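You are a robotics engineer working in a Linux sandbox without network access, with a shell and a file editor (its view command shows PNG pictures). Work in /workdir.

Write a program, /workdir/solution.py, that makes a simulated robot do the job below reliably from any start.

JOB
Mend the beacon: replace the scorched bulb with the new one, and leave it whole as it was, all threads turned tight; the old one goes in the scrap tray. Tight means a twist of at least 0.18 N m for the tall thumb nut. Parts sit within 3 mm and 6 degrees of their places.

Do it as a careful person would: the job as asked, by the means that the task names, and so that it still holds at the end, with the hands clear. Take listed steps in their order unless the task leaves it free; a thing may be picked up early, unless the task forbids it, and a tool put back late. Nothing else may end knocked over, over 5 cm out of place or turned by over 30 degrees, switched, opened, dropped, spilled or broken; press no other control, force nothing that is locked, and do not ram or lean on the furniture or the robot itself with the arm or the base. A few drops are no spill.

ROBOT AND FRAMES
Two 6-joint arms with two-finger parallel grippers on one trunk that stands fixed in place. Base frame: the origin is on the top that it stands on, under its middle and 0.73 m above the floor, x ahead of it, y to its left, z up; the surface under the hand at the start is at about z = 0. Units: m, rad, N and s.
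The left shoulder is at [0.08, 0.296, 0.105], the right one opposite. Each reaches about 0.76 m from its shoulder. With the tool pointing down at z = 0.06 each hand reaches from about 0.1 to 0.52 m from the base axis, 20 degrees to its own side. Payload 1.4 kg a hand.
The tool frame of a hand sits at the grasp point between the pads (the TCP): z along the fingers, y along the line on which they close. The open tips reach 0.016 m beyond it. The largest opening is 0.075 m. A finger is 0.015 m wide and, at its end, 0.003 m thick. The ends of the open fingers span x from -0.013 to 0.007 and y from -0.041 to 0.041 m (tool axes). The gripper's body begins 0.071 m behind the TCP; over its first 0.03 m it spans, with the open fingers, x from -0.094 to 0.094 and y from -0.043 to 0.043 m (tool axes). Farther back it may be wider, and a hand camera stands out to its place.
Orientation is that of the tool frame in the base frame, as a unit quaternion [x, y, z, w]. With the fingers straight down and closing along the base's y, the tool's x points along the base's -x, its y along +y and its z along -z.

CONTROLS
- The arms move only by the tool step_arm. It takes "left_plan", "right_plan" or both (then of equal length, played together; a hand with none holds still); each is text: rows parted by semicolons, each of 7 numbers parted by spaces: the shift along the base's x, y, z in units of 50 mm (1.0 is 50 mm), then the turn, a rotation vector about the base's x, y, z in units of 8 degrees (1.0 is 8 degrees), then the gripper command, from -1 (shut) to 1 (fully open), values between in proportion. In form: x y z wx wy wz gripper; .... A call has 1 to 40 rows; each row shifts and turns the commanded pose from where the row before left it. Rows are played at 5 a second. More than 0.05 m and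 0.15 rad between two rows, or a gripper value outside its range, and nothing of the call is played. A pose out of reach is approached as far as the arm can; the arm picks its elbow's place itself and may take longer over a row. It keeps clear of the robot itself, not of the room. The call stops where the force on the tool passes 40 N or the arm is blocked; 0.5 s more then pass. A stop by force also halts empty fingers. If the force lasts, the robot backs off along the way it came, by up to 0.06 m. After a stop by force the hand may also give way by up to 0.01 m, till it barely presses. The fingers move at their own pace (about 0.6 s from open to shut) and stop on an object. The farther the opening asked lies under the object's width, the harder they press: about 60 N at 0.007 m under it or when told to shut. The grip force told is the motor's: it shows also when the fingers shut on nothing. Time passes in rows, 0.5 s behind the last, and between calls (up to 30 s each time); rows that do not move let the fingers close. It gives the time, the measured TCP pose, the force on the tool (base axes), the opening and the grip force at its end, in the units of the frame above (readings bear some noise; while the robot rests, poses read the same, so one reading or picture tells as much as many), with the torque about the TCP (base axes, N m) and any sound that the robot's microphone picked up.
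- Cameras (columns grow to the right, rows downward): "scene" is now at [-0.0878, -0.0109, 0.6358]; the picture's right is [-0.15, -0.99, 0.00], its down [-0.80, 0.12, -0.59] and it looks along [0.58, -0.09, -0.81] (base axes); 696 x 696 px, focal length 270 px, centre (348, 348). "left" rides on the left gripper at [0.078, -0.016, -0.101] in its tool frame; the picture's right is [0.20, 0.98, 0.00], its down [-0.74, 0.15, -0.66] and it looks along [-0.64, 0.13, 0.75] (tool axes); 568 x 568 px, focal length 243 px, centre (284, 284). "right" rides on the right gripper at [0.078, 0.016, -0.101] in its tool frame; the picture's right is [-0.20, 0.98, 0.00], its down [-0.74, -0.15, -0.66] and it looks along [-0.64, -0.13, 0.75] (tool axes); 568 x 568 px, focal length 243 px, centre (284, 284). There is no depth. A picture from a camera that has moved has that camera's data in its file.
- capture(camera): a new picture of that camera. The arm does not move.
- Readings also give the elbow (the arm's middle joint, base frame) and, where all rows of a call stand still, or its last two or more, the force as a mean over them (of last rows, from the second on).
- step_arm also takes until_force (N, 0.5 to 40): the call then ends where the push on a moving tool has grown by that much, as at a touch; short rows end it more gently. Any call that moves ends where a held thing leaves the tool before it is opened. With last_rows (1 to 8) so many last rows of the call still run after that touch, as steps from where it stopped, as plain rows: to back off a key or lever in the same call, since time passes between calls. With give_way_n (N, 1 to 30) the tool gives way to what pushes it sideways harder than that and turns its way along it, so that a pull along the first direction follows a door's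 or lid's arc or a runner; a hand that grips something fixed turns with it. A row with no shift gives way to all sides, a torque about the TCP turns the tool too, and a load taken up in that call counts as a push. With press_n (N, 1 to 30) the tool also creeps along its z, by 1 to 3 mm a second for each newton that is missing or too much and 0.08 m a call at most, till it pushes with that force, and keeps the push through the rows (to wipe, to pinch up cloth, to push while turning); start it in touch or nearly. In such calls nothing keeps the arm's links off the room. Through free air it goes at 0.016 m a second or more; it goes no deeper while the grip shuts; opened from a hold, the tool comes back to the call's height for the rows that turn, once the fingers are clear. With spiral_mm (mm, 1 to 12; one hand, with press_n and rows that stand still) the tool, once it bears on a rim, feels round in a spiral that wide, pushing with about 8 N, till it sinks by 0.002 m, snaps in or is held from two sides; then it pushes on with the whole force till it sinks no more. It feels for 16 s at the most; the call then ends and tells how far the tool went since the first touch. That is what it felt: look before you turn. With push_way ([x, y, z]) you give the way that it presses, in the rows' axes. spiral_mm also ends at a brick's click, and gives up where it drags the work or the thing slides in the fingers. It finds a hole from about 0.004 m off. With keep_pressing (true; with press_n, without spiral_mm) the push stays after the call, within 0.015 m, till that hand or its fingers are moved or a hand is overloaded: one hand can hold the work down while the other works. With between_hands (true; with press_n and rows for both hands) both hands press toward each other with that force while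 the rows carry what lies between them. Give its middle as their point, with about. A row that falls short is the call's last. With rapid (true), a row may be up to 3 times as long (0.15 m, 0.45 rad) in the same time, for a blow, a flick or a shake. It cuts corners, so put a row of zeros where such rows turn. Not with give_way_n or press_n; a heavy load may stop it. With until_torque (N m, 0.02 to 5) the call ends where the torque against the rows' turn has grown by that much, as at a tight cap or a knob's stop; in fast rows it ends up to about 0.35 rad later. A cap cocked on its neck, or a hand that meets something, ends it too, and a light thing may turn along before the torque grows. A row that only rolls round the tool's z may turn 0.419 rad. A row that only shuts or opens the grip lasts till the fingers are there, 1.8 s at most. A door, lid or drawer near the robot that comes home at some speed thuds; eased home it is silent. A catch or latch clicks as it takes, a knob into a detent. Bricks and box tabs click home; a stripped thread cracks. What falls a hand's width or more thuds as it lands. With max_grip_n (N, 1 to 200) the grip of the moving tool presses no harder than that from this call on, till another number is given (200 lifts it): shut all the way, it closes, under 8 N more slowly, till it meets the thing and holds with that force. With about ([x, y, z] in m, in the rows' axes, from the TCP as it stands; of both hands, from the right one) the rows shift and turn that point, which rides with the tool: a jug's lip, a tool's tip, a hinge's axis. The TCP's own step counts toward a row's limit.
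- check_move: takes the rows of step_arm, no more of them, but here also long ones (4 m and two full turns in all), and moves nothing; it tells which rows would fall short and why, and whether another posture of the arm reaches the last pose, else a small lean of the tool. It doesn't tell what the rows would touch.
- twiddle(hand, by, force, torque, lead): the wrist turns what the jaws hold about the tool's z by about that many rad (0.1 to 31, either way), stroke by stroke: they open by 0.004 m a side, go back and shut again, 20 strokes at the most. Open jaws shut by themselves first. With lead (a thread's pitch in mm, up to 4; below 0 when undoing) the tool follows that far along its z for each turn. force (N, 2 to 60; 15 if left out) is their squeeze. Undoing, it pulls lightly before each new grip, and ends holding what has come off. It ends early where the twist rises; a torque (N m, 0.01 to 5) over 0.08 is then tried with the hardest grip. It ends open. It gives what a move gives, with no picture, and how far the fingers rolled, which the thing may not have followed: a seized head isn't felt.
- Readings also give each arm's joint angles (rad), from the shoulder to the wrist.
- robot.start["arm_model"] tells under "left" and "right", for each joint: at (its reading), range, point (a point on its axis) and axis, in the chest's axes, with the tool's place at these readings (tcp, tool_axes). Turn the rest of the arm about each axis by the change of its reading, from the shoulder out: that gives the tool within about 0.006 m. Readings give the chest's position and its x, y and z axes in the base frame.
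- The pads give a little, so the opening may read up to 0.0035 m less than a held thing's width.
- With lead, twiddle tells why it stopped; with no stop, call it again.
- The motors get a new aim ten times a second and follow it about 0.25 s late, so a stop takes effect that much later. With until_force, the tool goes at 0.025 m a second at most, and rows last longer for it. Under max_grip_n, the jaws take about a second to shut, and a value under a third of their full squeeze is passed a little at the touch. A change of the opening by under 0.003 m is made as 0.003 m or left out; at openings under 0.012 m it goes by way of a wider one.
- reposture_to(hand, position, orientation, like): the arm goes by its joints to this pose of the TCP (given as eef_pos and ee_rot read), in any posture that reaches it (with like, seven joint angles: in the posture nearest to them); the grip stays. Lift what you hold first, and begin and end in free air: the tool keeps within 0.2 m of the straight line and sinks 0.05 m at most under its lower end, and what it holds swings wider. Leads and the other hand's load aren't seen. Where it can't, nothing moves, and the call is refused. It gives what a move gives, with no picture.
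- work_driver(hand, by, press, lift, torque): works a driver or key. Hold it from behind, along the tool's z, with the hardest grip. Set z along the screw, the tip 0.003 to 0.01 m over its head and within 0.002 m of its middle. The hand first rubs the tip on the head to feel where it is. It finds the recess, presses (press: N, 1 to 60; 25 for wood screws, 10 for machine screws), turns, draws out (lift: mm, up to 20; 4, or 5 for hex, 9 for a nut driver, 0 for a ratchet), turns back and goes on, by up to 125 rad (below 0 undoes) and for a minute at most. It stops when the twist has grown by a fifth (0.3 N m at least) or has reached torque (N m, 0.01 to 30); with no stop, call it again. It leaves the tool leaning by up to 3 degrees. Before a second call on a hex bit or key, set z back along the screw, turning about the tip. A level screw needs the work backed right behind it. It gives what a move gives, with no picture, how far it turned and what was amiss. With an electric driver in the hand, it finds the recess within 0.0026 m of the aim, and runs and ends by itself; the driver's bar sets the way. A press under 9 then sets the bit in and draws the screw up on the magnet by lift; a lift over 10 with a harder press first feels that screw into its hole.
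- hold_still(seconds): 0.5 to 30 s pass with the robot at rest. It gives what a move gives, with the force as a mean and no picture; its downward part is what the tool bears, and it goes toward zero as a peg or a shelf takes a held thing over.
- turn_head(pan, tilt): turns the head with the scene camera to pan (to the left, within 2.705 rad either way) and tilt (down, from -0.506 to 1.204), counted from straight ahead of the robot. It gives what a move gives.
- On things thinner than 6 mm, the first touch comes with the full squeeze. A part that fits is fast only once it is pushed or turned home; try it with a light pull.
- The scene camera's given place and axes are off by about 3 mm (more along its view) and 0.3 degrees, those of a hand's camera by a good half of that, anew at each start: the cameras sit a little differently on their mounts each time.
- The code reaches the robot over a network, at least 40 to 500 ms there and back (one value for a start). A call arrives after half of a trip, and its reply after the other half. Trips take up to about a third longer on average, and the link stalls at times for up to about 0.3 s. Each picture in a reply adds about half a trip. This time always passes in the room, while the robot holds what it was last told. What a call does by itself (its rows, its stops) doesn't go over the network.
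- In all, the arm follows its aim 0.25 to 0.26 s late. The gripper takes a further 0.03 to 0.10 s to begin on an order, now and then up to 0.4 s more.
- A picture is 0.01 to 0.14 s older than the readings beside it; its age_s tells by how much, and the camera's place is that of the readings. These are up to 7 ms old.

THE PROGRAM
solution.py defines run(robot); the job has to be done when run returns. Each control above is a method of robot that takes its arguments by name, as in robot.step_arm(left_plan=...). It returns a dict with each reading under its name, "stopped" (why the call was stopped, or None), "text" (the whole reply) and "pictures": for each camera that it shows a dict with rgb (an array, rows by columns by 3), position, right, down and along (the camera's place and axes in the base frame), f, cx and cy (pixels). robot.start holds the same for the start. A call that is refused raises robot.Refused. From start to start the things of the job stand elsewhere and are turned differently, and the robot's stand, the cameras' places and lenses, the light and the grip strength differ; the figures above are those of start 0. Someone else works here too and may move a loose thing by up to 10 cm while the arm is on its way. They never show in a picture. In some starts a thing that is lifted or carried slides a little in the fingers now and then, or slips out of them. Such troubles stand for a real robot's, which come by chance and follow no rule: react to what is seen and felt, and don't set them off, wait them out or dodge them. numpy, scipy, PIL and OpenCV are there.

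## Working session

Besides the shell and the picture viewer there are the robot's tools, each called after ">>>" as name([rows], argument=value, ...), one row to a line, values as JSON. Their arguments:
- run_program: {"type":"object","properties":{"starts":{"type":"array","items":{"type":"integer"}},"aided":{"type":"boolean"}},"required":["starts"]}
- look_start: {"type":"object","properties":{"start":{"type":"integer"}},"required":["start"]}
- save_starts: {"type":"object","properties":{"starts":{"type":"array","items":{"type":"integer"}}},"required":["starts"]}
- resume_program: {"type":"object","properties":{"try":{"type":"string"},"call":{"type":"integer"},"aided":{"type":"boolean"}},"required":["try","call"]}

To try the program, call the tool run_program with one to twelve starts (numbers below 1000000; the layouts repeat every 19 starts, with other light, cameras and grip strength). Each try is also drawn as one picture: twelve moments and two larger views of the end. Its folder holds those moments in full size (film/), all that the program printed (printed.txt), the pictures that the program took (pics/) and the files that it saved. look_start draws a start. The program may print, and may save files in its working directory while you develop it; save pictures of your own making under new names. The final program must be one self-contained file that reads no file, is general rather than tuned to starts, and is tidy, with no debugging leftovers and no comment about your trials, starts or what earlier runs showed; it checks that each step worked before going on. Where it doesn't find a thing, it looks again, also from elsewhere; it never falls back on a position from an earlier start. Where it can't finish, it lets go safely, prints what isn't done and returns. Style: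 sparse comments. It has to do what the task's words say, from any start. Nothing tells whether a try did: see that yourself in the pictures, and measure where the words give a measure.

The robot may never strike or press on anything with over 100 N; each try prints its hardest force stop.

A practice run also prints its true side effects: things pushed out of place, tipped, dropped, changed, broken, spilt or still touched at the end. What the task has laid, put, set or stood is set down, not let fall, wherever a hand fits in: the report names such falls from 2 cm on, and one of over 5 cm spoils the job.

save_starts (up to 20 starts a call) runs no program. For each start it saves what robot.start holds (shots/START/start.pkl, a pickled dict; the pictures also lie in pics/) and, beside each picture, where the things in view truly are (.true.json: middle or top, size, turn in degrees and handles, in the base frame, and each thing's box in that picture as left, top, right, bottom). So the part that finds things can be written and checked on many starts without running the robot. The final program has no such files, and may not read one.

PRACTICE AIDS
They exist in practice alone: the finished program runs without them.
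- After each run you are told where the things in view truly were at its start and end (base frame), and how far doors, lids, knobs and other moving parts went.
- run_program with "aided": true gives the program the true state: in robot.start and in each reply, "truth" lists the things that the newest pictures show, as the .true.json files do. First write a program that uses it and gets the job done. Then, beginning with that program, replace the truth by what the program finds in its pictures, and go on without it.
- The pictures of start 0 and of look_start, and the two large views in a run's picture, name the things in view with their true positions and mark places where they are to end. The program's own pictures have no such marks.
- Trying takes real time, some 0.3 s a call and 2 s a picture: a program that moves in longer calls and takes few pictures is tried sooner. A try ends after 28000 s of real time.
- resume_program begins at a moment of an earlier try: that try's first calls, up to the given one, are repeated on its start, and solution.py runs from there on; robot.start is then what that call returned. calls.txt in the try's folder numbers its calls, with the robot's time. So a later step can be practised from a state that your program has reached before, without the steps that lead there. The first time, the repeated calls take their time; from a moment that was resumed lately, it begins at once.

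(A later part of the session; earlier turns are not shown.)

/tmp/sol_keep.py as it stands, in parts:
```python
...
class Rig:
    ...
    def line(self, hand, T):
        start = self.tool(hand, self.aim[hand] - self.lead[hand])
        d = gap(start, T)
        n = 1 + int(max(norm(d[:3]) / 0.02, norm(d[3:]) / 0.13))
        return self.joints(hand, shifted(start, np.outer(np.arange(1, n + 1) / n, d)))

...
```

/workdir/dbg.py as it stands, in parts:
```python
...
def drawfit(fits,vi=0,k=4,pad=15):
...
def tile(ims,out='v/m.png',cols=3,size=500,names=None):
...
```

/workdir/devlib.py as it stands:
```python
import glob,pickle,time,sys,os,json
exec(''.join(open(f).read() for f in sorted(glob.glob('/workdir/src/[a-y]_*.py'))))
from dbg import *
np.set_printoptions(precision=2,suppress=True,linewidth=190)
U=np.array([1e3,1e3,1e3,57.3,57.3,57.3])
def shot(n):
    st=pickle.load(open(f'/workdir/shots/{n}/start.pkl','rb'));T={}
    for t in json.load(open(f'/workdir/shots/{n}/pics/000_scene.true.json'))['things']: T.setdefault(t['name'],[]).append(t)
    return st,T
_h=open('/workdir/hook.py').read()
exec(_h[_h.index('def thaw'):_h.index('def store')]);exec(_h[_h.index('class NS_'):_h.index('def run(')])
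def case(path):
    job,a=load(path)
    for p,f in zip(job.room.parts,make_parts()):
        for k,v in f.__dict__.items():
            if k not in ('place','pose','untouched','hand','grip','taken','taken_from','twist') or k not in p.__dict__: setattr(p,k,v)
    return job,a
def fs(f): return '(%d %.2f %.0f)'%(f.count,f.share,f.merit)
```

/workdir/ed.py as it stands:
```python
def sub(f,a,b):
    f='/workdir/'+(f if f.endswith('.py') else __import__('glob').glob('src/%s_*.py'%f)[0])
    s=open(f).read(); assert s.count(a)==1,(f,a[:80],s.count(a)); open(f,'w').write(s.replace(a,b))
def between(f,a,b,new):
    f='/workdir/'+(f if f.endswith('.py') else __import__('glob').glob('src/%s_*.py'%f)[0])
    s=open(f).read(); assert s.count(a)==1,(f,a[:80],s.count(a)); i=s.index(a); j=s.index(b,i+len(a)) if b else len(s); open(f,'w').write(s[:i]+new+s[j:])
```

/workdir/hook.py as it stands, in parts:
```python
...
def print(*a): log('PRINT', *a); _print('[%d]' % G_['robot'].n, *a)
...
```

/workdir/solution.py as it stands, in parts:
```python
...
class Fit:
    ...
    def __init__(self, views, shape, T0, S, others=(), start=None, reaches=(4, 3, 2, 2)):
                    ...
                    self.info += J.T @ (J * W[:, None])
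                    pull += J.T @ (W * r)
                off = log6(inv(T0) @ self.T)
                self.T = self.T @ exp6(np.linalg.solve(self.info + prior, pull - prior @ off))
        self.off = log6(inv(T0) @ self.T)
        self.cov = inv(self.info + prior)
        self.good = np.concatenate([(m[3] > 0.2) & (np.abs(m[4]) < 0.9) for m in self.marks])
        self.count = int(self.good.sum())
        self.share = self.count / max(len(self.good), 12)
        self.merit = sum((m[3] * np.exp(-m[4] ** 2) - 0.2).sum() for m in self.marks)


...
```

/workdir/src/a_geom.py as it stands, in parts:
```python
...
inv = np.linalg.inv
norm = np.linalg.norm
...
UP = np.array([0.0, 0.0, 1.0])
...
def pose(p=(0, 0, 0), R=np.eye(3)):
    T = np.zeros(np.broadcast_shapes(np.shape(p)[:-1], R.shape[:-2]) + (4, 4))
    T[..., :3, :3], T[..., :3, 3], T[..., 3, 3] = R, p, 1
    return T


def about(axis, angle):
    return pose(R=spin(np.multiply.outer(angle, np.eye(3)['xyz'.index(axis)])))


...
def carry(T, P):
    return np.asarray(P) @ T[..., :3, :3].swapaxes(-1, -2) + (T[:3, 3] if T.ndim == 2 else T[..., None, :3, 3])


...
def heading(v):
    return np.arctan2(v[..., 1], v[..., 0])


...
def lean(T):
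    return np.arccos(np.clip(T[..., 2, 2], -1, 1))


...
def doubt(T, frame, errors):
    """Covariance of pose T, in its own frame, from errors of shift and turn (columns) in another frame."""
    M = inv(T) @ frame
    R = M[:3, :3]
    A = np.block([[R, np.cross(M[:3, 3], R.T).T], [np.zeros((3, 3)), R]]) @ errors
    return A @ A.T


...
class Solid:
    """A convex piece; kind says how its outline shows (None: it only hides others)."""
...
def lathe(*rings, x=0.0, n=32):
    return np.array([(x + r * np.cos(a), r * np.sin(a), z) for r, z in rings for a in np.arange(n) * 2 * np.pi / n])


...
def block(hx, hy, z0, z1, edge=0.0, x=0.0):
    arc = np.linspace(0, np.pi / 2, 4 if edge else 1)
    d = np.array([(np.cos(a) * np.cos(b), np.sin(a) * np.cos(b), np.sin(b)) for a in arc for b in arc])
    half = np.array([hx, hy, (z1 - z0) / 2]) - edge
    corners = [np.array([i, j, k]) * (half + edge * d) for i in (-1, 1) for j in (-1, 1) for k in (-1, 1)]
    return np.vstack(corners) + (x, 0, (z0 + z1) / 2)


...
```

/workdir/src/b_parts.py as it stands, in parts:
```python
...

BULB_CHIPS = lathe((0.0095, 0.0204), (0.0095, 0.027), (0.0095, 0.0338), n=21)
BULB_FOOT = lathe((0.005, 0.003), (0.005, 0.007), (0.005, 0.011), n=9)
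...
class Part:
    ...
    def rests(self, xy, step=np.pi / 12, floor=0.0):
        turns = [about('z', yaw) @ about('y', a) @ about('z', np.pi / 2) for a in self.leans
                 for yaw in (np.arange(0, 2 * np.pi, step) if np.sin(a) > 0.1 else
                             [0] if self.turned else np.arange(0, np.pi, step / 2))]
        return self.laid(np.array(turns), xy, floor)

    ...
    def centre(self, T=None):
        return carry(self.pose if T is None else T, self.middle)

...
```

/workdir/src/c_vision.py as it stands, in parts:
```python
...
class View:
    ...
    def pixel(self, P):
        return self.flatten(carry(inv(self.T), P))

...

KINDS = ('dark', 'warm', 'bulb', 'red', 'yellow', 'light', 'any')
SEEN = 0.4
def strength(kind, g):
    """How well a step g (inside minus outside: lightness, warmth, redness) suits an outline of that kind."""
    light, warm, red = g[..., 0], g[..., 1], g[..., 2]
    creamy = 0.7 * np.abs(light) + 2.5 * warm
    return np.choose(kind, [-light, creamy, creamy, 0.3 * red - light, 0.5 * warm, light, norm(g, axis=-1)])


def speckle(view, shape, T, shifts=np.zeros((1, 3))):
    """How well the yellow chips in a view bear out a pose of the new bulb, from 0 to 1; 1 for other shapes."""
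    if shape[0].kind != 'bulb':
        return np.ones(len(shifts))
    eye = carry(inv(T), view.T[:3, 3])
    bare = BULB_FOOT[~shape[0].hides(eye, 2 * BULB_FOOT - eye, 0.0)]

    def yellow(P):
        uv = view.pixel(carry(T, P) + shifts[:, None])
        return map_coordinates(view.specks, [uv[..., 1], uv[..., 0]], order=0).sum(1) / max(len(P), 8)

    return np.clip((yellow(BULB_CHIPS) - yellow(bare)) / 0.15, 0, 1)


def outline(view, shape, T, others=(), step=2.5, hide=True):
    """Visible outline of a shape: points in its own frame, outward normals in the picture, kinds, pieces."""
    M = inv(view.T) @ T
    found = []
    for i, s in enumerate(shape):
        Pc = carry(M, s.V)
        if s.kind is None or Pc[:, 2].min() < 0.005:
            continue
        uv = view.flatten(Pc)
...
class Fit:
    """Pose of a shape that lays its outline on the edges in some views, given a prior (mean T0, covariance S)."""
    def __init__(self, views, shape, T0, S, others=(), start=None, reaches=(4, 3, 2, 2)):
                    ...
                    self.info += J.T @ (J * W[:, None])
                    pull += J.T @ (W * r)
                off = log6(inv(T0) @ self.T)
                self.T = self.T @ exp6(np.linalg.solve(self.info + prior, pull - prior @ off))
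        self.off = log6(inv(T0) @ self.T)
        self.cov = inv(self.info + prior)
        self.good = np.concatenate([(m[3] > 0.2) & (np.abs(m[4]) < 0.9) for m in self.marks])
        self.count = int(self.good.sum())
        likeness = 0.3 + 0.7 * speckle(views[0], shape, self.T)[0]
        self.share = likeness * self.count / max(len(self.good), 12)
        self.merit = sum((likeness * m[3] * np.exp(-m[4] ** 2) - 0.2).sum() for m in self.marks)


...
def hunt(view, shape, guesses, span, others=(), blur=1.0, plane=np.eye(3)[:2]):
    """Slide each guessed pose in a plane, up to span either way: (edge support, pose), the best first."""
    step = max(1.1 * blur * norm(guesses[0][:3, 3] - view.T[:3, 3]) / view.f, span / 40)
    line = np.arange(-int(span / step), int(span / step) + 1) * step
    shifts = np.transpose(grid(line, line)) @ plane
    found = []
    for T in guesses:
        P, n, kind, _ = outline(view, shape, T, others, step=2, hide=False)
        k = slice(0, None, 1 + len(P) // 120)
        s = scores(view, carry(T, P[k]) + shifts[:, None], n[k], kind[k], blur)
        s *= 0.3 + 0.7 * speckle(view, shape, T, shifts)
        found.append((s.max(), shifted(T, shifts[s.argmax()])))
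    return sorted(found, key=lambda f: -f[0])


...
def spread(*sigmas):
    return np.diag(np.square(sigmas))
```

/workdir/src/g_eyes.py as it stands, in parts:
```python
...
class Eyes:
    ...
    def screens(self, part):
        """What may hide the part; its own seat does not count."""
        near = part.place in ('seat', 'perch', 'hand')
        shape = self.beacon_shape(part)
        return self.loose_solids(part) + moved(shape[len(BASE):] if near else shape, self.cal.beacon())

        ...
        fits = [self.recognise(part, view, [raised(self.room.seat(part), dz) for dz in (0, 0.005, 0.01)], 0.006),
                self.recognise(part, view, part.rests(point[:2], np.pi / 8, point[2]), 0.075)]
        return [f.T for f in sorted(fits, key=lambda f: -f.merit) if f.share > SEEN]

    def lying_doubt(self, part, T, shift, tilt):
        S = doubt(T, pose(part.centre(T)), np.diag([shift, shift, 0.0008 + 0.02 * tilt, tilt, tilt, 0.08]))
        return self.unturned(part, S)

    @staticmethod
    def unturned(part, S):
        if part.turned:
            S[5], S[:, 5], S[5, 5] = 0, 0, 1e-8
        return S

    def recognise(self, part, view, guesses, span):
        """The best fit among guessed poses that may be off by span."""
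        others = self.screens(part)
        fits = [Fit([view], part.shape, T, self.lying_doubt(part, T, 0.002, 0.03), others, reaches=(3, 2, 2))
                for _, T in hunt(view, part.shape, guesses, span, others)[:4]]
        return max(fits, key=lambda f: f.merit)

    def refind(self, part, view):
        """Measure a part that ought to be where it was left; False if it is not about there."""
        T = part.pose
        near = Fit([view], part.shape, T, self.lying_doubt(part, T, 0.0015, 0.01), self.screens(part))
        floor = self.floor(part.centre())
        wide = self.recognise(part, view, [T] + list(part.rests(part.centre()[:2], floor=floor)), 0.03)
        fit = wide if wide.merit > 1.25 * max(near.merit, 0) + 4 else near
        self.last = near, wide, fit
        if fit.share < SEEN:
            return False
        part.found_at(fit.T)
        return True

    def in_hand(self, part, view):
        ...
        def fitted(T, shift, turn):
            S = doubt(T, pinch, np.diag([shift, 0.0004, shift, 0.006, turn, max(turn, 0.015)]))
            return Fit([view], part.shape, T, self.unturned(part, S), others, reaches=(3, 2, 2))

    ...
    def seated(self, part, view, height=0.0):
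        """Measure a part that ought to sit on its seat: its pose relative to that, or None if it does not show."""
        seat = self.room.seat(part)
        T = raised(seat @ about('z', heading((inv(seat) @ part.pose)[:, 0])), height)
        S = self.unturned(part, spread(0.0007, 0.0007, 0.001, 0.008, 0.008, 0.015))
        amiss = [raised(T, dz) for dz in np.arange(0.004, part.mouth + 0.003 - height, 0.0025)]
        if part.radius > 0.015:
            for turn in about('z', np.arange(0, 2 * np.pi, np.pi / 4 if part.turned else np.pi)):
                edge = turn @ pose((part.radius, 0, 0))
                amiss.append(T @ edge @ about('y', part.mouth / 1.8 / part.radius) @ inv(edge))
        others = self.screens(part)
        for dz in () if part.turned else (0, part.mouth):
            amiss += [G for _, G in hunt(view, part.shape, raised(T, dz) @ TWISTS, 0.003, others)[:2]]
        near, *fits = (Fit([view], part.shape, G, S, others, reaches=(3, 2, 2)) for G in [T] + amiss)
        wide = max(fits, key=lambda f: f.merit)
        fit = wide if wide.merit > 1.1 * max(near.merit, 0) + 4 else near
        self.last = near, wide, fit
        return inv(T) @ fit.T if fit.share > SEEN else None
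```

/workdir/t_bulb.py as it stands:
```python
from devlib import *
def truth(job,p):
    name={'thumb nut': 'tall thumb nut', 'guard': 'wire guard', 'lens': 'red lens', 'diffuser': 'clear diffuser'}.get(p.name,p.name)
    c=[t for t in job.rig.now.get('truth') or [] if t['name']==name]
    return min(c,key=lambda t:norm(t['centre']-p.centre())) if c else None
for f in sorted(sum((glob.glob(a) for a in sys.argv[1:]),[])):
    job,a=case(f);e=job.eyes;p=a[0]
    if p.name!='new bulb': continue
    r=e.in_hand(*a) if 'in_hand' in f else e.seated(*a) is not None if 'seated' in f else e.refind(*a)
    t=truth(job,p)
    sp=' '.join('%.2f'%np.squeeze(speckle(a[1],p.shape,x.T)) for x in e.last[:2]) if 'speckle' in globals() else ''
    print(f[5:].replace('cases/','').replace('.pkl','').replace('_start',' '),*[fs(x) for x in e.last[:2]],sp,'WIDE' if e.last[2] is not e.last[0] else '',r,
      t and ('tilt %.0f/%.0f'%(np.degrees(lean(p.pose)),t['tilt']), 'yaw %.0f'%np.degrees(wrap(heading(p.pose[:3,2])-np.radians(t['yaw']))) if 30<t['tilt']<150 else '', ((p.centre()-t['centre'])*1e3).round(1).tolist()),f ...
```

```bash
cd /workdir; cat dbg.py | head -50; cat > t_x.py <<'EOF'
from devlib import *
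ims=[]
for f in ['runs/024_start42/cases/0063_refind.pkl','runs/024_start43/cases/0048_refind.pkl','runs/024_start43/cases/0035_refind.pkl']:
    job,a=case(f);e=job.eyes;p,v=a
    c=p.centre()
    found=hunt(v,p.shape,[p.pose]+list(p.rests(c[:2])),0.03,e.screens(p))
    print(f,[(round(s,2),round(np.degrees(lean(T))),round(np.degrees(heading(T[:3,2])))) for s,T in found[:8]])
    for s,T in found[:3]:
        fit=Fit([v],p.shape,T,e.lying_doubt(p,T,0.002,0.03),e.screens(p),reaches=(3,2,2));print(fs(fit),fit.off*U)
        ims.append(drawfit(fit,k=4,pad=25))
tile(ims,cols=3,size=480)
EOF
python t_x.py
```

```text
import cv2,numpy as np
def drawfit(fits,vi=0,k=4,pad=15):
    fits=fits if isinstance(fits,list) else [fits]
    v=fits[0].views[vi];ms=[f.marks[vi] for f in fits]
    uv=np.vstack([m[2]-m[4][:,None]*m[1] for m in ms]);w=np.concatenate([m[3] for m in ms]);r=np.concatenate([m[4] for m in ms])
    if len(uv)==0: return v.rgb[::-1,::-1]
    lo=np.maximum(uv.min(0).astype(int)-pad,0);hi=uv.max(0).astype(int)+pad
    im=cv2.resize(v.rgb[lo[1]:hi[1],lo[0]:hi[0]],None,fx=k,fy=k,interpolation=cv2.INTER_CUBIC)
    for u,ww,rr in zip(uv,w,r):
        cv2.circle(im,tuple(((u-lo+.5)*k).astype(int)),1,(0,255,0) if ww>0.2 and abs(rr)<0.9 else (0,80,255),-1)
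    return im if getattr(v,'name','')=='scene' else im[::-1,::-1]
def tile(ims,out='v/m.png',cols=3,size=500,names=None):
    cols=min(cols,len(ims))
    W=np.zeros((size*((len(ims)+cols-1)//cols),size*cols,3),np.uint8)
    for i,im in enumerate(ims):
        f=size/max(im.shape[:2]);im=cv2.resize(np.ascontiguousarray(im),None,fx=f,fy=f,interpolation=cv2.INTER_AREA if f<1 else cv2.INTER_CUBIC)[:size,:size].copy()
        if names: cv2.putText(im,str(names[i]),(3,14),0,0.5,(255,255,0))
        W[i//cols*size:i//cols*size+im.shape[0],i%cols*size:i%cols*size+im.shape[1]]=im
    cv2.imwrite(out,W[...,::-1])
runs/024_start42/cases/0063_refind.pkl [(np.float64(0.57), 90, 45), (np.float64(0.49), 90, -135), (np.float64(0.48), 0, 52), (np.float64(0.47), 0, 0), (np.float64(0.44), 90, 15), (np.float64(0.43), 90, -105), (np.float64(0.42), 90, -120), (np.float64(0.41), 90, 135)]
(18 0.26 1) [ 0.28  0.09 -0.15 -0.45 -0.15 -0.  ]
(13 0.19 -1) [-0.38  0.84 -0.39  0.45  1.35  0.  ]
(21 0.26 1) [-0.48 -0.26 -0.77 -0.29 -0.81  0.  ]
runs/024_start43/cases/0048_refind.pkl [(np.float64(0.7), 0, 0), (np.float64(0.69), 180, 0), (np.float64(0.63), 90, 135), (np.float64(0.6), 90, 150), (np.float64(0.59), 90, 120), (np.float64(0.55), 90, 165), (np.float64(0.53), 90, 105), (np.float64(0.53), 90, -31)]
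(36 0.60 19) [ 0.8   0.25 -0.06  1.1   0.18  0.  ]
(36 0.64 18) [-0.72  0.2  -0.78  1.49  1.52 -0.  ]
(34 0.52 17) [-0.81 -0.56 -0.38  0.45  2.5  -0.  ]
runs/024_start43/cases/0035_refind.pkl [(np.float64(0.64), 90, 141), (np.float64(0.6), 0, 0), (np.float64(0.6), 180, 0), (np.float64(0.59), 90, 135), (np.float64(0.58), 90, 150), (np.float64(0.52), 90, -45), (np.float64(0.5), 90, 165), (np.float64(0.48), 90, -30)]
(32 0.44 13) [-0.04 -0.35 -0.02 -0.95 -0.79 -0.  ]
(36 0.41 9) [-0.06 -0.63 -0.21  0.24  0.42  0.  ]
(31 0.41 14) [-0.07 -0.65 -0.03 -0.68  1.52  0.  ]
```

View /workdir/v/m.png

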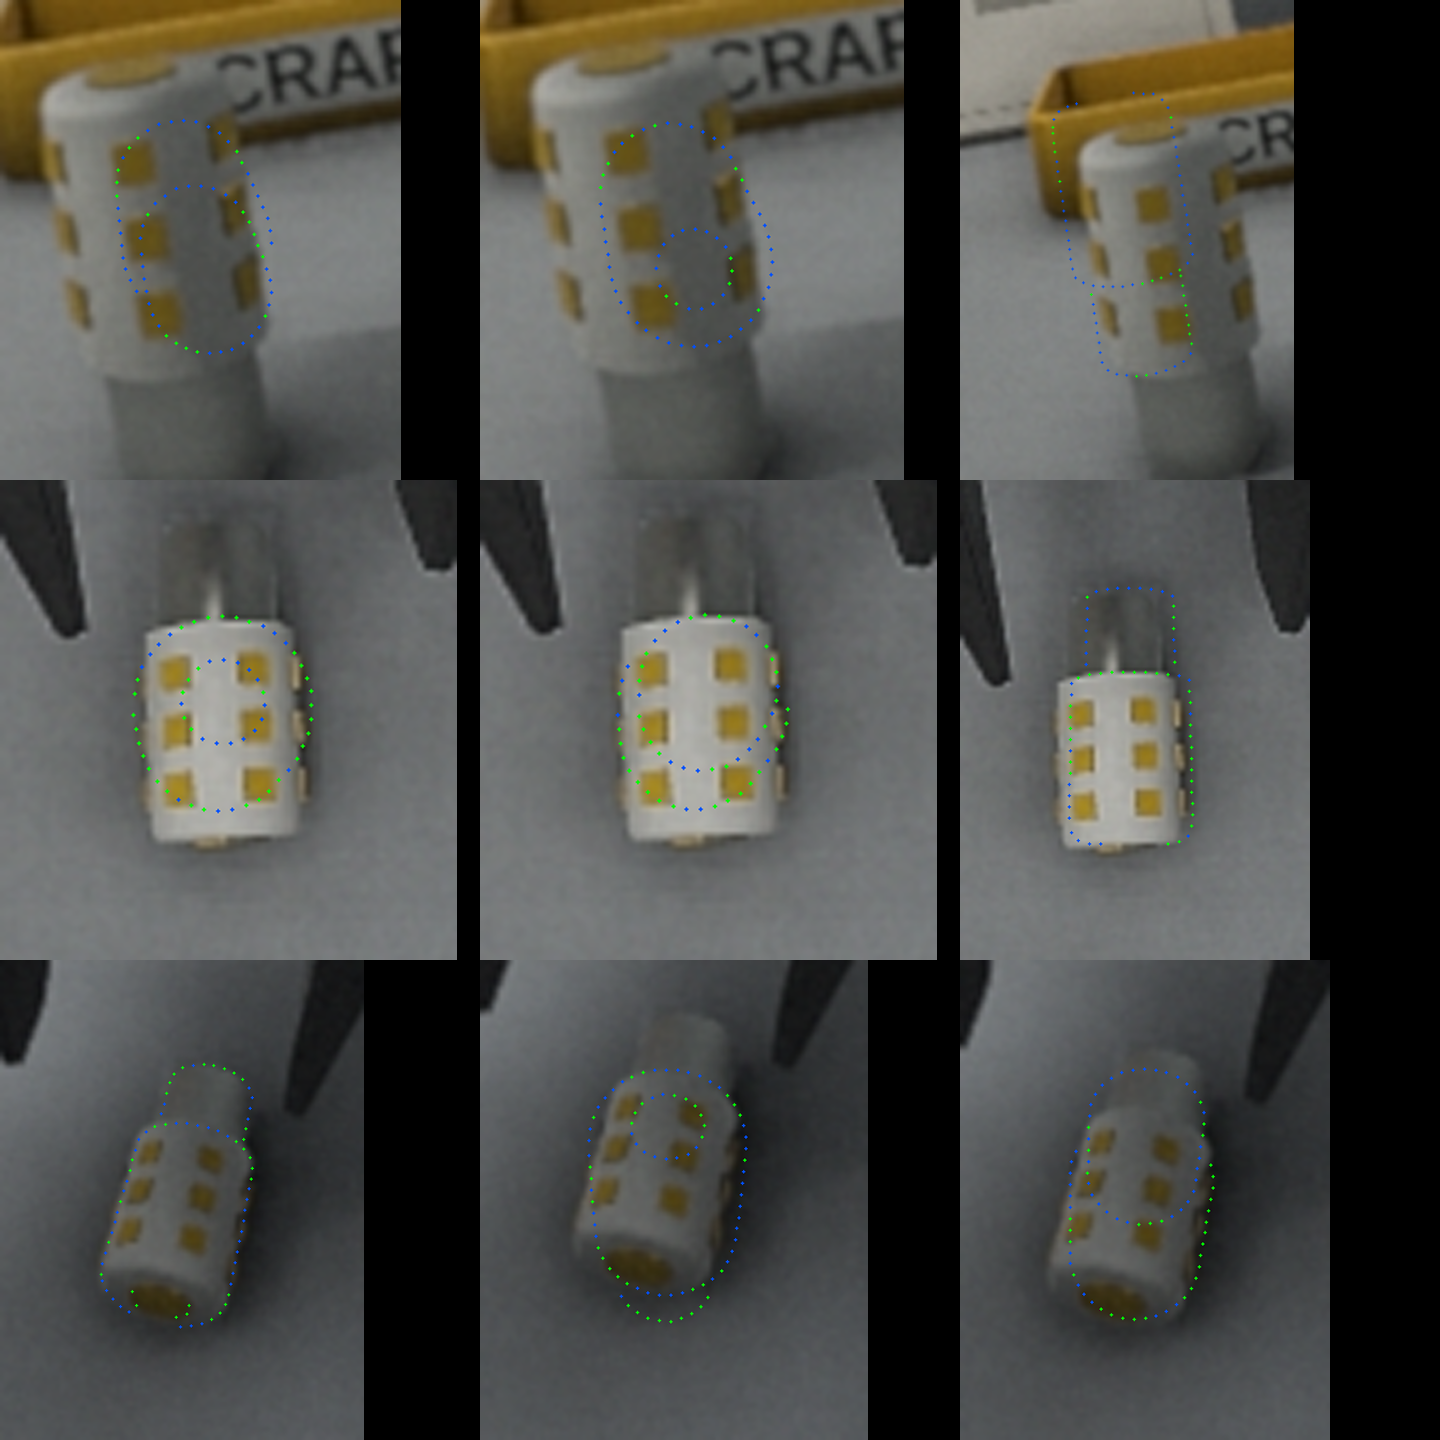

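```bash
cd /workdir; cat > t_x.py <<'EOF'
from devlib import *
ims=[]
for f in ['runs/024_start43/cases/0021_refind.pkl','runs/024_start28/cases/0031_refind.pkl','runs/024_start52/cases/0175_refind.pkl','runs/024_start38/cases/0035_refind.pkl','runs/024_start42/cases/0038_in_hand.pkl','runs/024_start50/cases/0035_refind.pkl']:
    job,a=case(f);e=job.eyes;p,v=a
    (e.refind if 'refind' in f else e.in_hand)(p,v);T=p.pose
    eye=carry(inv(T),v.T[:3,3]);a0=heading(eye)
    A,Z=np.meshgrid(a0+np.radians(np.arange(-90,90,0.36)),np.arange(0.042,0.012,-0.0001))
    P=np.dstack([0.0103*np.cos(A),0.0103*np.sin(A),Z]);uv=v.pixel(carry(T,P.reshape(-1,3))).reshape(A.shape+(2,)).astype(np.float32)
    im=cv2.remap(v.rgb,uv[...,0],uv[...,1],cv2.INTER_CUBIC)
    for z in range(15,42,5): cv2.line(im,(0,(42-z)*10),(15,(42-z)*10),(255,0,0)); cv2.putText(im,str(z),(16,(42-z)*10+4),0,0.4,(255,0,0))
    for d in range(-90,90,30): cv2.line(im,(int((d+90)/.36),285),(int((d+90)/.36),300),(255,0,0))
    ims.append(im)
tile(ims,cols=3,size=500)
EOF
python t_x.py
```

```text
Traceback (most recent call last):
  File "/workdir/t_x.py", line 4, in <module>
    job,a=case(f);e=job.eyes;p,v=a
          ~~~~^^^
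  File "/workdir/devlib.py", line 13, in case
    job,a=load(path)
          ~~~~^^^^^^
  File "<string>", line 7, in load
FileNotFoundError: [Errno 2] No such file or directory: 'runs/024_start50/cases/0035_refind.pkl'
```

View /workdir/v/m.png

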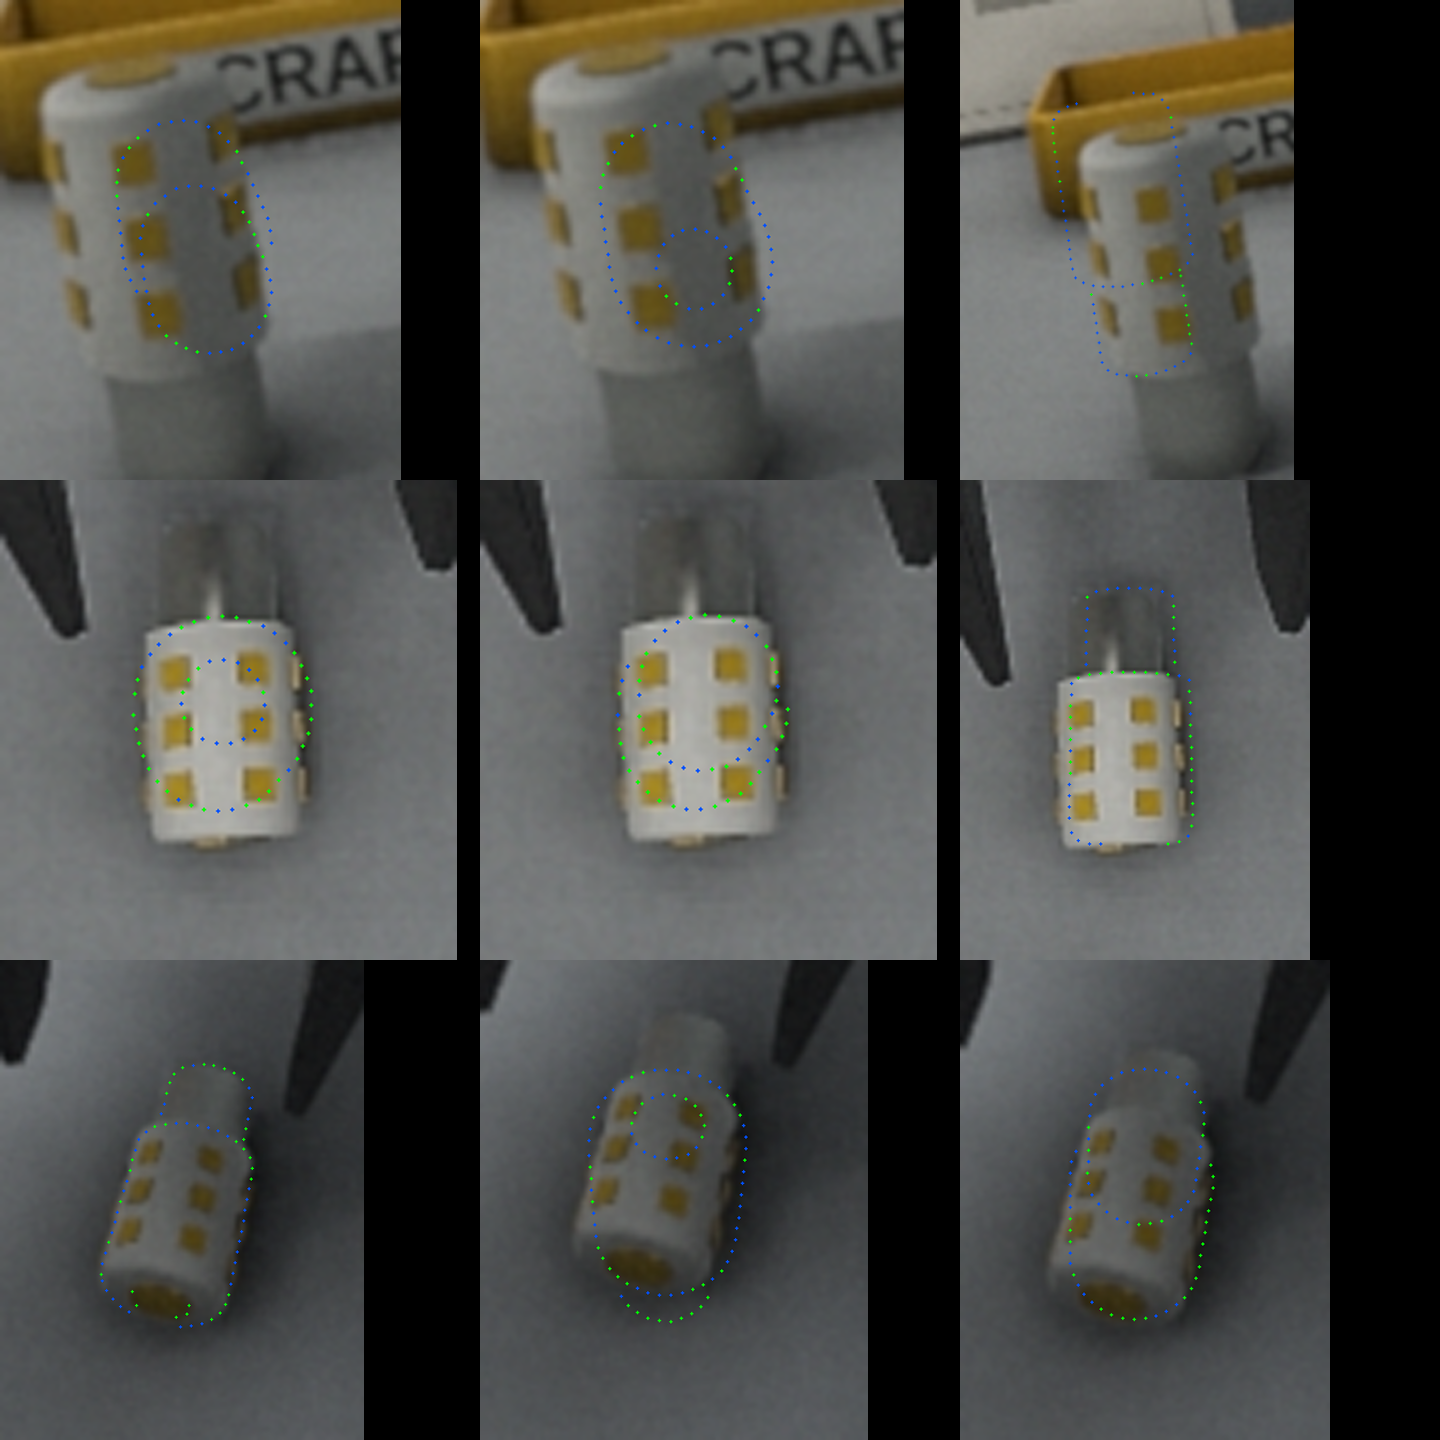

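```bash
cd /workdir; sed -i "s#runs/024_start50/cases/0035_refind.pkl#runs/024_start40/cases/0035_refind.pkl#" t_x.py; python t_x.py && python -c "
import cv2;a=cv2.imread('v/m.png');cv2.imwrite('v/m.png',cv2.vconcat([a[:300],a[500:800]]))"
```

```text
(no output)
```

View /workdir/v/m.png

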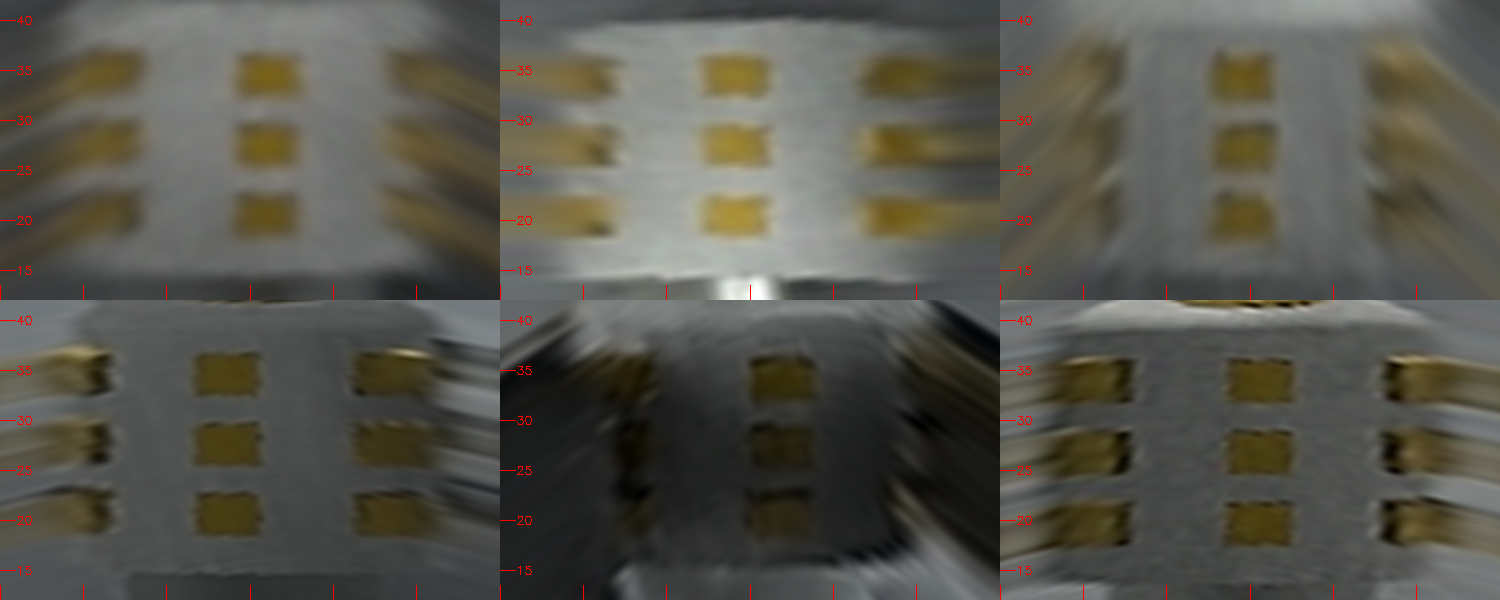

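```bash
cd /workdir; cat > /tmp/e3.py <<'EOF'
import sys; sys.path.insert(0,'/workdir')
from ed import *
between('b','BULB_CHIPS =','EASEL =','''CHIP_ROWS = (0.0204, 0.0274, 0.0344)
CHIPS = [Solid(carry(about('z', k * np.pi / 3), block(0.0004, 0.002, z - 0.002, z + 0.002, x=0.0102)), 'chip')
         for k in range(6) for z in CHIP_ROWS]

''')
between('c','def speckle(','def outline(','''def speckle(view, T, shifts=np.zeros((1, 3))):
    """How well the new bulb's yellow chips show at pose T, by shift and by turn about its axis in steps of 10 degrees."""
    eye = carry(inv(T), view.T[:3, 3])

    def yellow(rings, n, normal=None):
        P = lathe(*rings, n=n)
        normal = P * (1, 1, 0) / norm(P[:, :2], axis=1, keepdims=True) if normal is None else normal
        weight = np.maximum(((eye - P) * normal).sum(1) / norm(eye) - 0.1, 0)
        seen = np.zeros((len(shifts), len(P)))
        uv = view.pixel(carry(T, P[weight > 0]) + shifts[:, None])
        seen[:, weight > 0] = map_coordinates(view.specks, [uv[..., 1], uv[..., 0]], order=0)
        return np.array([seen * weight, 0 * seen + weight]).reshape(2, len(shifts), -1, 6).sum(2)

    chips = yellow([(0.0106, z) for z in CHIP_ROWS], 36)
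    on = chips + yellow([(0.0032, 0.0406)], 6, UP).sum(2, keepdims=True)
    plain = (yellow([(0.01, 0.016), (0.01, 0.0239), (0.01, 0.0309), (0.0075, 0.005), (0.0075, 0.011)], 18)
             + yellow([(0.007, 0.0404)], 18, UP) + yellow([(0.005, 0)], 18, -UP))
    off = np.roll(chips, 3, 2) + plain.mean(2, keepdims=True)
    return on[0] / (on[1] + 0.5) - off[0] / (off[1] + 0.5)


''')
sub('c',"KINDS = ('dark', 'warm', 'bulb', 'red', 'yellow', 'light', 'any')","KINDS = ('dark', 'warm', 'bulb', 'red', 'yellow', 'chip', 'light', 'any')")
sub('c','''    creamy = 0.7 * np.abs(light) + 2.5 * warm
    return np.choose(kind, [-light, creamy, creamy, 0.3 * red - light, 0.5 * warm, light, norm(g, axis=-1)])''',
'''    return np.choose(kind, [-light, 0.7 * np.abs(light) + 2.5 * warm, 0.7 * np.abs(light), 0.3 * red - light,
                            0.5 * warm, warm, light, norm(g, axis=-1)])''')
sub('c','''        likeness = 0.3 + 0.7 * speckle(views[0], shape, self.T)[0]
        self.share = likeness * self.count / max(len(self.good), 12)
        self.merit = sum((likeness * m[3] * np.exp(-m[4] ** 2) - 0.2).sum() for m in self.marks)
''','''        self.share = self.count / max(len(self.good), 12)
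        self.merit = sum((m[3] * np.exp(-m[4] ** 2) - 0.2).sum() for m in self.marks)
''')
sub('c','''        s *= 0.3 + 0.7 * speckle(view, shape, T, shifts)
''','''        if shape[0].kind == 'bulb':
            s = 0.7 * s + speckle(view, T, shifts).max(1)
''')
sub('g','''    @staticmethod
    def unturned(part, S):
        if part.turned:
            S[5], S[:, 5], S[5, 5] = 0, 0, 1e-8
        return S
''','''    @staticmethod
    def match(part, view, T, S, others):
        """Fit a part near T. A round part keeps its turn, though the new bulb's chips are followed round."""
        shape, start = part.shape, T
        if part.turned:
            S = S.copy()
            S[5], S[:, 5], S[5, 5] = 0, 0, 1e-8
        if shape[0].kind == 'bulb':
            shape, start, S[5, 5] = shape + CHIPS, T @ about('z', np.radians(10) * speckle(view, T).argmax()), 0.02
        fit = Fit([view], shape, start, S, others, reaches=(3, 2, 2))
        if part.turned:
            fit.T = fit.T @ about('z', heading((inv(fit.T) @ T)[:, 0]))
        return fit
''')
sub('g','''    def lying_doubt(self, part, T, shift, tilt):
        S = doubt(T, pose(part.centre(T)), np.diag([shift, shift, 0.0008 + 0.02 * tilt, tilt, tilt, 0.08]))
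        return self.unturned(part, S)
''','''    @staticmethod
    def lying_doubt(part, T, shift, tilt):
        return doubt(T, pose(part.centre(T)), np.diag([shift, shift, 0.0008 + 0.02 * tilt, tilt, tilt, 0.08]))
''')
sub('g','''        fits = [Fit([view], part.shape, T, self.lying_doubt(part, T, 0.002, 0.03), others, reaches=(3, 2, 2))
''','''        fits = [self.match(part, view, T, self.lying_doubt(part, T, 0.002, 0.03), others)
''')
sub('g','''near = Fit([view], part.shape, T, self.lying_doubt(part, T, 0.0015, 0.01), self.screens(part))''','''near = self.match(part, view, T, self.lying_doubt(part, T, 0.0015, 0.01), self.screens(part))''')
sub('g','''            return Fit([view], part.shape, T, self.unturned(part, S), others, reaches=(3, 2, 2))''','''            return self.match(part, view, T, S, others)''')
sub('g','''self.unturned(part, spread(0.0007, 0.0007, 0.001, 0.008, 0.008, 0.015))''','''spread(0.0007, 0.0007, 0.001, 0.008, 0.008, 0.015)''')
sub('g','''(Fit([view], part.shape, G, S, others, reaches=(3, 2, 2)) for G in [T] + amiss)''','''(self.match(part, view, G, S, others) for G in [T] + amiss)''')
sub('t_bulb.py',"np.squeeze(speckle(a[1],p.shape,x.T))","speckle(a[1],x.T).max()")
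EOF
python /tmp/e3.py; export OMP_NUM_THREADS=1; time (python t_bulb.py 'runs/024*/cases/*refind.pkl' > /tmp/b1.txt 2>&1 & python t_bulb.py 'runs/02[34]*/cases/*in_hand.pkl' 'runs/024*/cases/*seated.pkl' > /tmp/b2.txt 2>&1; wait); cut -c1-150 /tmp/b1.txt | tr -d "'"
```

```text
024 25/0024_refind (99 0.80 58) (98 0.81 58) 0.73 0.73  True (tilt 88/90, yaw 1, [2.4, -0.9, -0.0])
024 25/0042_refind (82 0.66 48) (94 0.69 56) 0.87 0.89  True (tilt 91/90, yaw 91, [2.8, -1.6, 0.1])
024 25/0045_refind (77 0.73 41) (74 0.70 43) 0.80 0.76  True (tilt 90/90, yaw 90, [2.1, -2.6, -0.2])
024 25/0059_refind (71 0.45 27) (85 0.50 31) 0.82 0.80  True (tilt 0/0, , [3.6, -5.5, -0.3])
024 25/0202_refind (95 0.90 56) (95 0.91 56) 0.83 0.83  True (tilt 0/0, , [2.0, -2.6, -0.5])
024 28/0031_refind (110 0.92 66) (113 0.89 71) 0.83 0.83  True (tilt 89/90, yaw -0, [0.5, -0.7, -0.7])
024 28/0049_refind (62 0.54 25) (78 0.67 46) 0.71 0.76 WIDE True (tilt 91/90, yaw -68, [-1.0, -2.0, -0.1])
024 28/0053_refind (83 0.68 50) (86 0.72 51) 0.79 0.79  True (tilt 92/90, yaw -70, [-1.6, -1.8, 0.2])
024 28/0067_refind (30 0.24 -3) (91 0.79 54) 0.10 0.82 WIDE True (tilt 89/90, yaw -90, [-1.0, -1.5, -0.7])
024 28/0071_refind (66 0.63 37) (69 0.65 38) 0.86 0.86  True (tilt 89/90, yaw -89, [-1.2, -1.6, -0.9])
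024 28/0085_refind (102 0.58 54) (101 0.57 54) 0.83 0.81  True (tilt 0/0, , [0.1, -5.0, -0.3])
024 28/0267_refind (38 0.34 12) (91 0.81 56) 0.30 0.84 WIDE True (tilt 1/0, , [-0.6, -1.9, 0.1])
024 38/0021_refind (90 0.75 59) (95 0.85 57) 0.83 0.84  True (tilt 92/90, yaw 0, [0.9, -1.0, -0.4])
024 38/0035_refind (113 0.61 62) (120 0.65 64) 0.80 0.82  True (tilt 0/0, , [2.0, -6.3, -0.3])
024 38/0175_refind (36 0.33 10) (94 0.85 58) 0.28 0.84 WIDE True (tilt 0/0, , [0.1, 1.4, 0.3])
024 40/0021_refind (100 0.87 63) (105 0.89 67) 0.87 0.86  True (tilt 92/90, yaw 1, [2.4, -1.3, -0.7])
024 40/0035_refind (120 0.67 71) (123 0.68 73) 0.82 0.84  True (tilt 0/0, , [2.0, 2.2, 0.2])
024 40/0177_refind (91 0.85 55) (92 0.82 59) 0.82 0.81  True (tilt 0/0, , [1.3, 0.2, 0.1])
024 42/0031_refind (84 0.68 54) (90 0.76 56) 0.84 0.84  True (tilt 92/90, yaw -0, [1.5, -0.5, 0.4])
024 42/0045_refind (26 0.24 -1) (102 0.90 62) 0.22 0.85 WIDE True (tilt 90/90, yaw 90, [2.1, -1.3, -0.3])
024 42/0049_refind (82 0.75 49) (87 0.74 54) 0.76 0.73  True (tilt 89/90, yaw 89, [0.7, -1.3, -0.0])
024 42/0063_refind (86 0.47 43) (102 0.55 52) 0.76 0.81  True (tilt 0/0, , [1.3, -1.1, 0.4])
024 42/0223_refind (79 0.76 48) (82 0.74 51) 0.77 0.80  True (tilt 1/0, , [0.9, -3.0, 0.3])
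024 43/0021_refind (88 0.73 50) (86 0.71 51) 0.83 0.82  True (tilt 89/90, yaw 0, [-3.8, -1.8, 1.3])
024 43/0035_refind (27 0.23 1) (69 0.63 37) 0.30 0.77 WIDE True (tilt 90/90, yaw -91, [-2.4, -2.5, -0.5])
024 43/0048_refind (25 0.24 -2) (79 0.70 48) 0.14 0.88 WIDE True (tilt 89/90, yaw -90, [-1.2, -0.3, -0.7])
024 43/0062_refind (40 0.22 1) (99 0.61 52) 0.16 0.85 WIDE True (tilt 179/180, , [-0.5, 2.9, -0.3])
024 46/0021_refind (72 0.65 39) (92 0.77 58) 0.64 0.77 WIDE True (tilt 86/90, yaw -2, [-0.4, 1.1, -1.1])
024 46/0035_refind (97 0.57 44) (91 0.53 49) 0.71 0.69  True (tilt 0/0, , [2.1, -4.5, 0.1])
024 46/0177_refind (32 0.30 5) (82 0.76 42) 0.32 0.79 WIDE True (tilt 1/0, , [2.1, -1.3, 0.0])
024 48/0040_refind (32 0.25 -2) (91 0.74 56) 0.28 0.86 WIDE True (tilt 90/90, yaw 2, [6.1, -2.7, -1.0])
024 48/0054_refind (23 0.18 -4) (97 0.80 59) 0.22 0.87 WIDE True (tilt 88/90, yaw 91, [4.3, -2.2, -1.0])
024 48/0058_refind (89 0.79 59) (98 0.82 65) 0.79 0.75  True (tilt 89/90, yaw 90, [2.1, -1.4, 0.0])
024 48/0072_refind (91 0.51 45) (108 0.59 61) 0.82 0.83 WIDE True (tilt 1/0, , [2.8, -0.4, 0.9])
024 48/0206_refind (28 0.26 2) (95 0.89 53) 0.31 0.84 WIDE True (tilt 0/0, , [1.0, -1.8, -0.3])
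024 49/0021_refind (55 0.44 18) (90 0.76 53) 0.42 0.57 WIDE True (tilt 89/90, yaw -0, [1.1, 1.6, 0.7])
024 49/0035_refind (100 0.60 46) (100 0.60 48) 0.65 0.65  True (tilt 0/0, , [1.7, 1.5, 0.4])
024 49/0183_refind (33 0.30 3) (83 0.75 47) 0.43 0.78 WIDE True (tilt 2/0, , [-1.1, 0.3, 0.8])
024 50/0031_refind (70 0.59 38) (83 0.72 46) 0.75 0.78  True (tilt 89/90, yaw -1, [0.6, -2.2, 0.7])
024 50/0045_refind (72 0.63 39) (74 0.62 43) 0.73 0.69  True (tilt 89/90, yaw 88, [2.0, -3.1, -1.5])
024 50/0049_refind (100 0.85 61) (105 0.82 64) 0.74 0.77  True (tilt 90/90, yaw 89, [0.8, -2.9, -0.6])
024 50/0063_refind (107 0.61 63) (108 0.63 58) 0.87 0.83  True (tilt 1/0, , [0.4, -0.5, 0.5])
024 50/0200_refind (90 0.80 51) (87 0.78 51) 0.78 0.79  True (tilt 0/0, , [0.3, -1.9, -0.1])
024 52/0021_refind (74 0.69 35) (95 0.81 57) 0.80 0.82 WIDE True (tilt 87/90, yaw -0, [3.9, 2.7, 0.4])
024 52/0035_refind (100 0.56 49) (106 0.60 54) 0.76 0.75  True (tilt 0/0, , [5.5, -4.4, -0.2])
024 52/0175_refind (26 0.26 6) (80 0.78 48) 0.30 0.81 WIDE True (tilt 1/0, , [2.5, -0.0, 0.2])
024 53/0031_refind (82 0.77 50) (87 0.78 56) 0.71 0.75  True (tilt 91/90, yaw -1, [-3.7, 1.0, 0.1])
024 53/0067_refind (98 0.83 61) (94 0.81 63) 0.79 0.79  True (tilt 90/90, yaw -88, [-2.4, 1.4, 0.1])
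024 53/0081_refind (102 0.57 54) (103 0.58 56) 0.73 0.72  True (tilt 0/0, , [-1.4, -2.0, 0.3])
024 53/0213_refind (81 0.77 42) (85 0.79 46) 0.79 0.79  True (tilt 0/0, , [-2.2, -0.2, -0.2])
real	4m46.620s
user	7m49.017s
sys	0m4.903s
```

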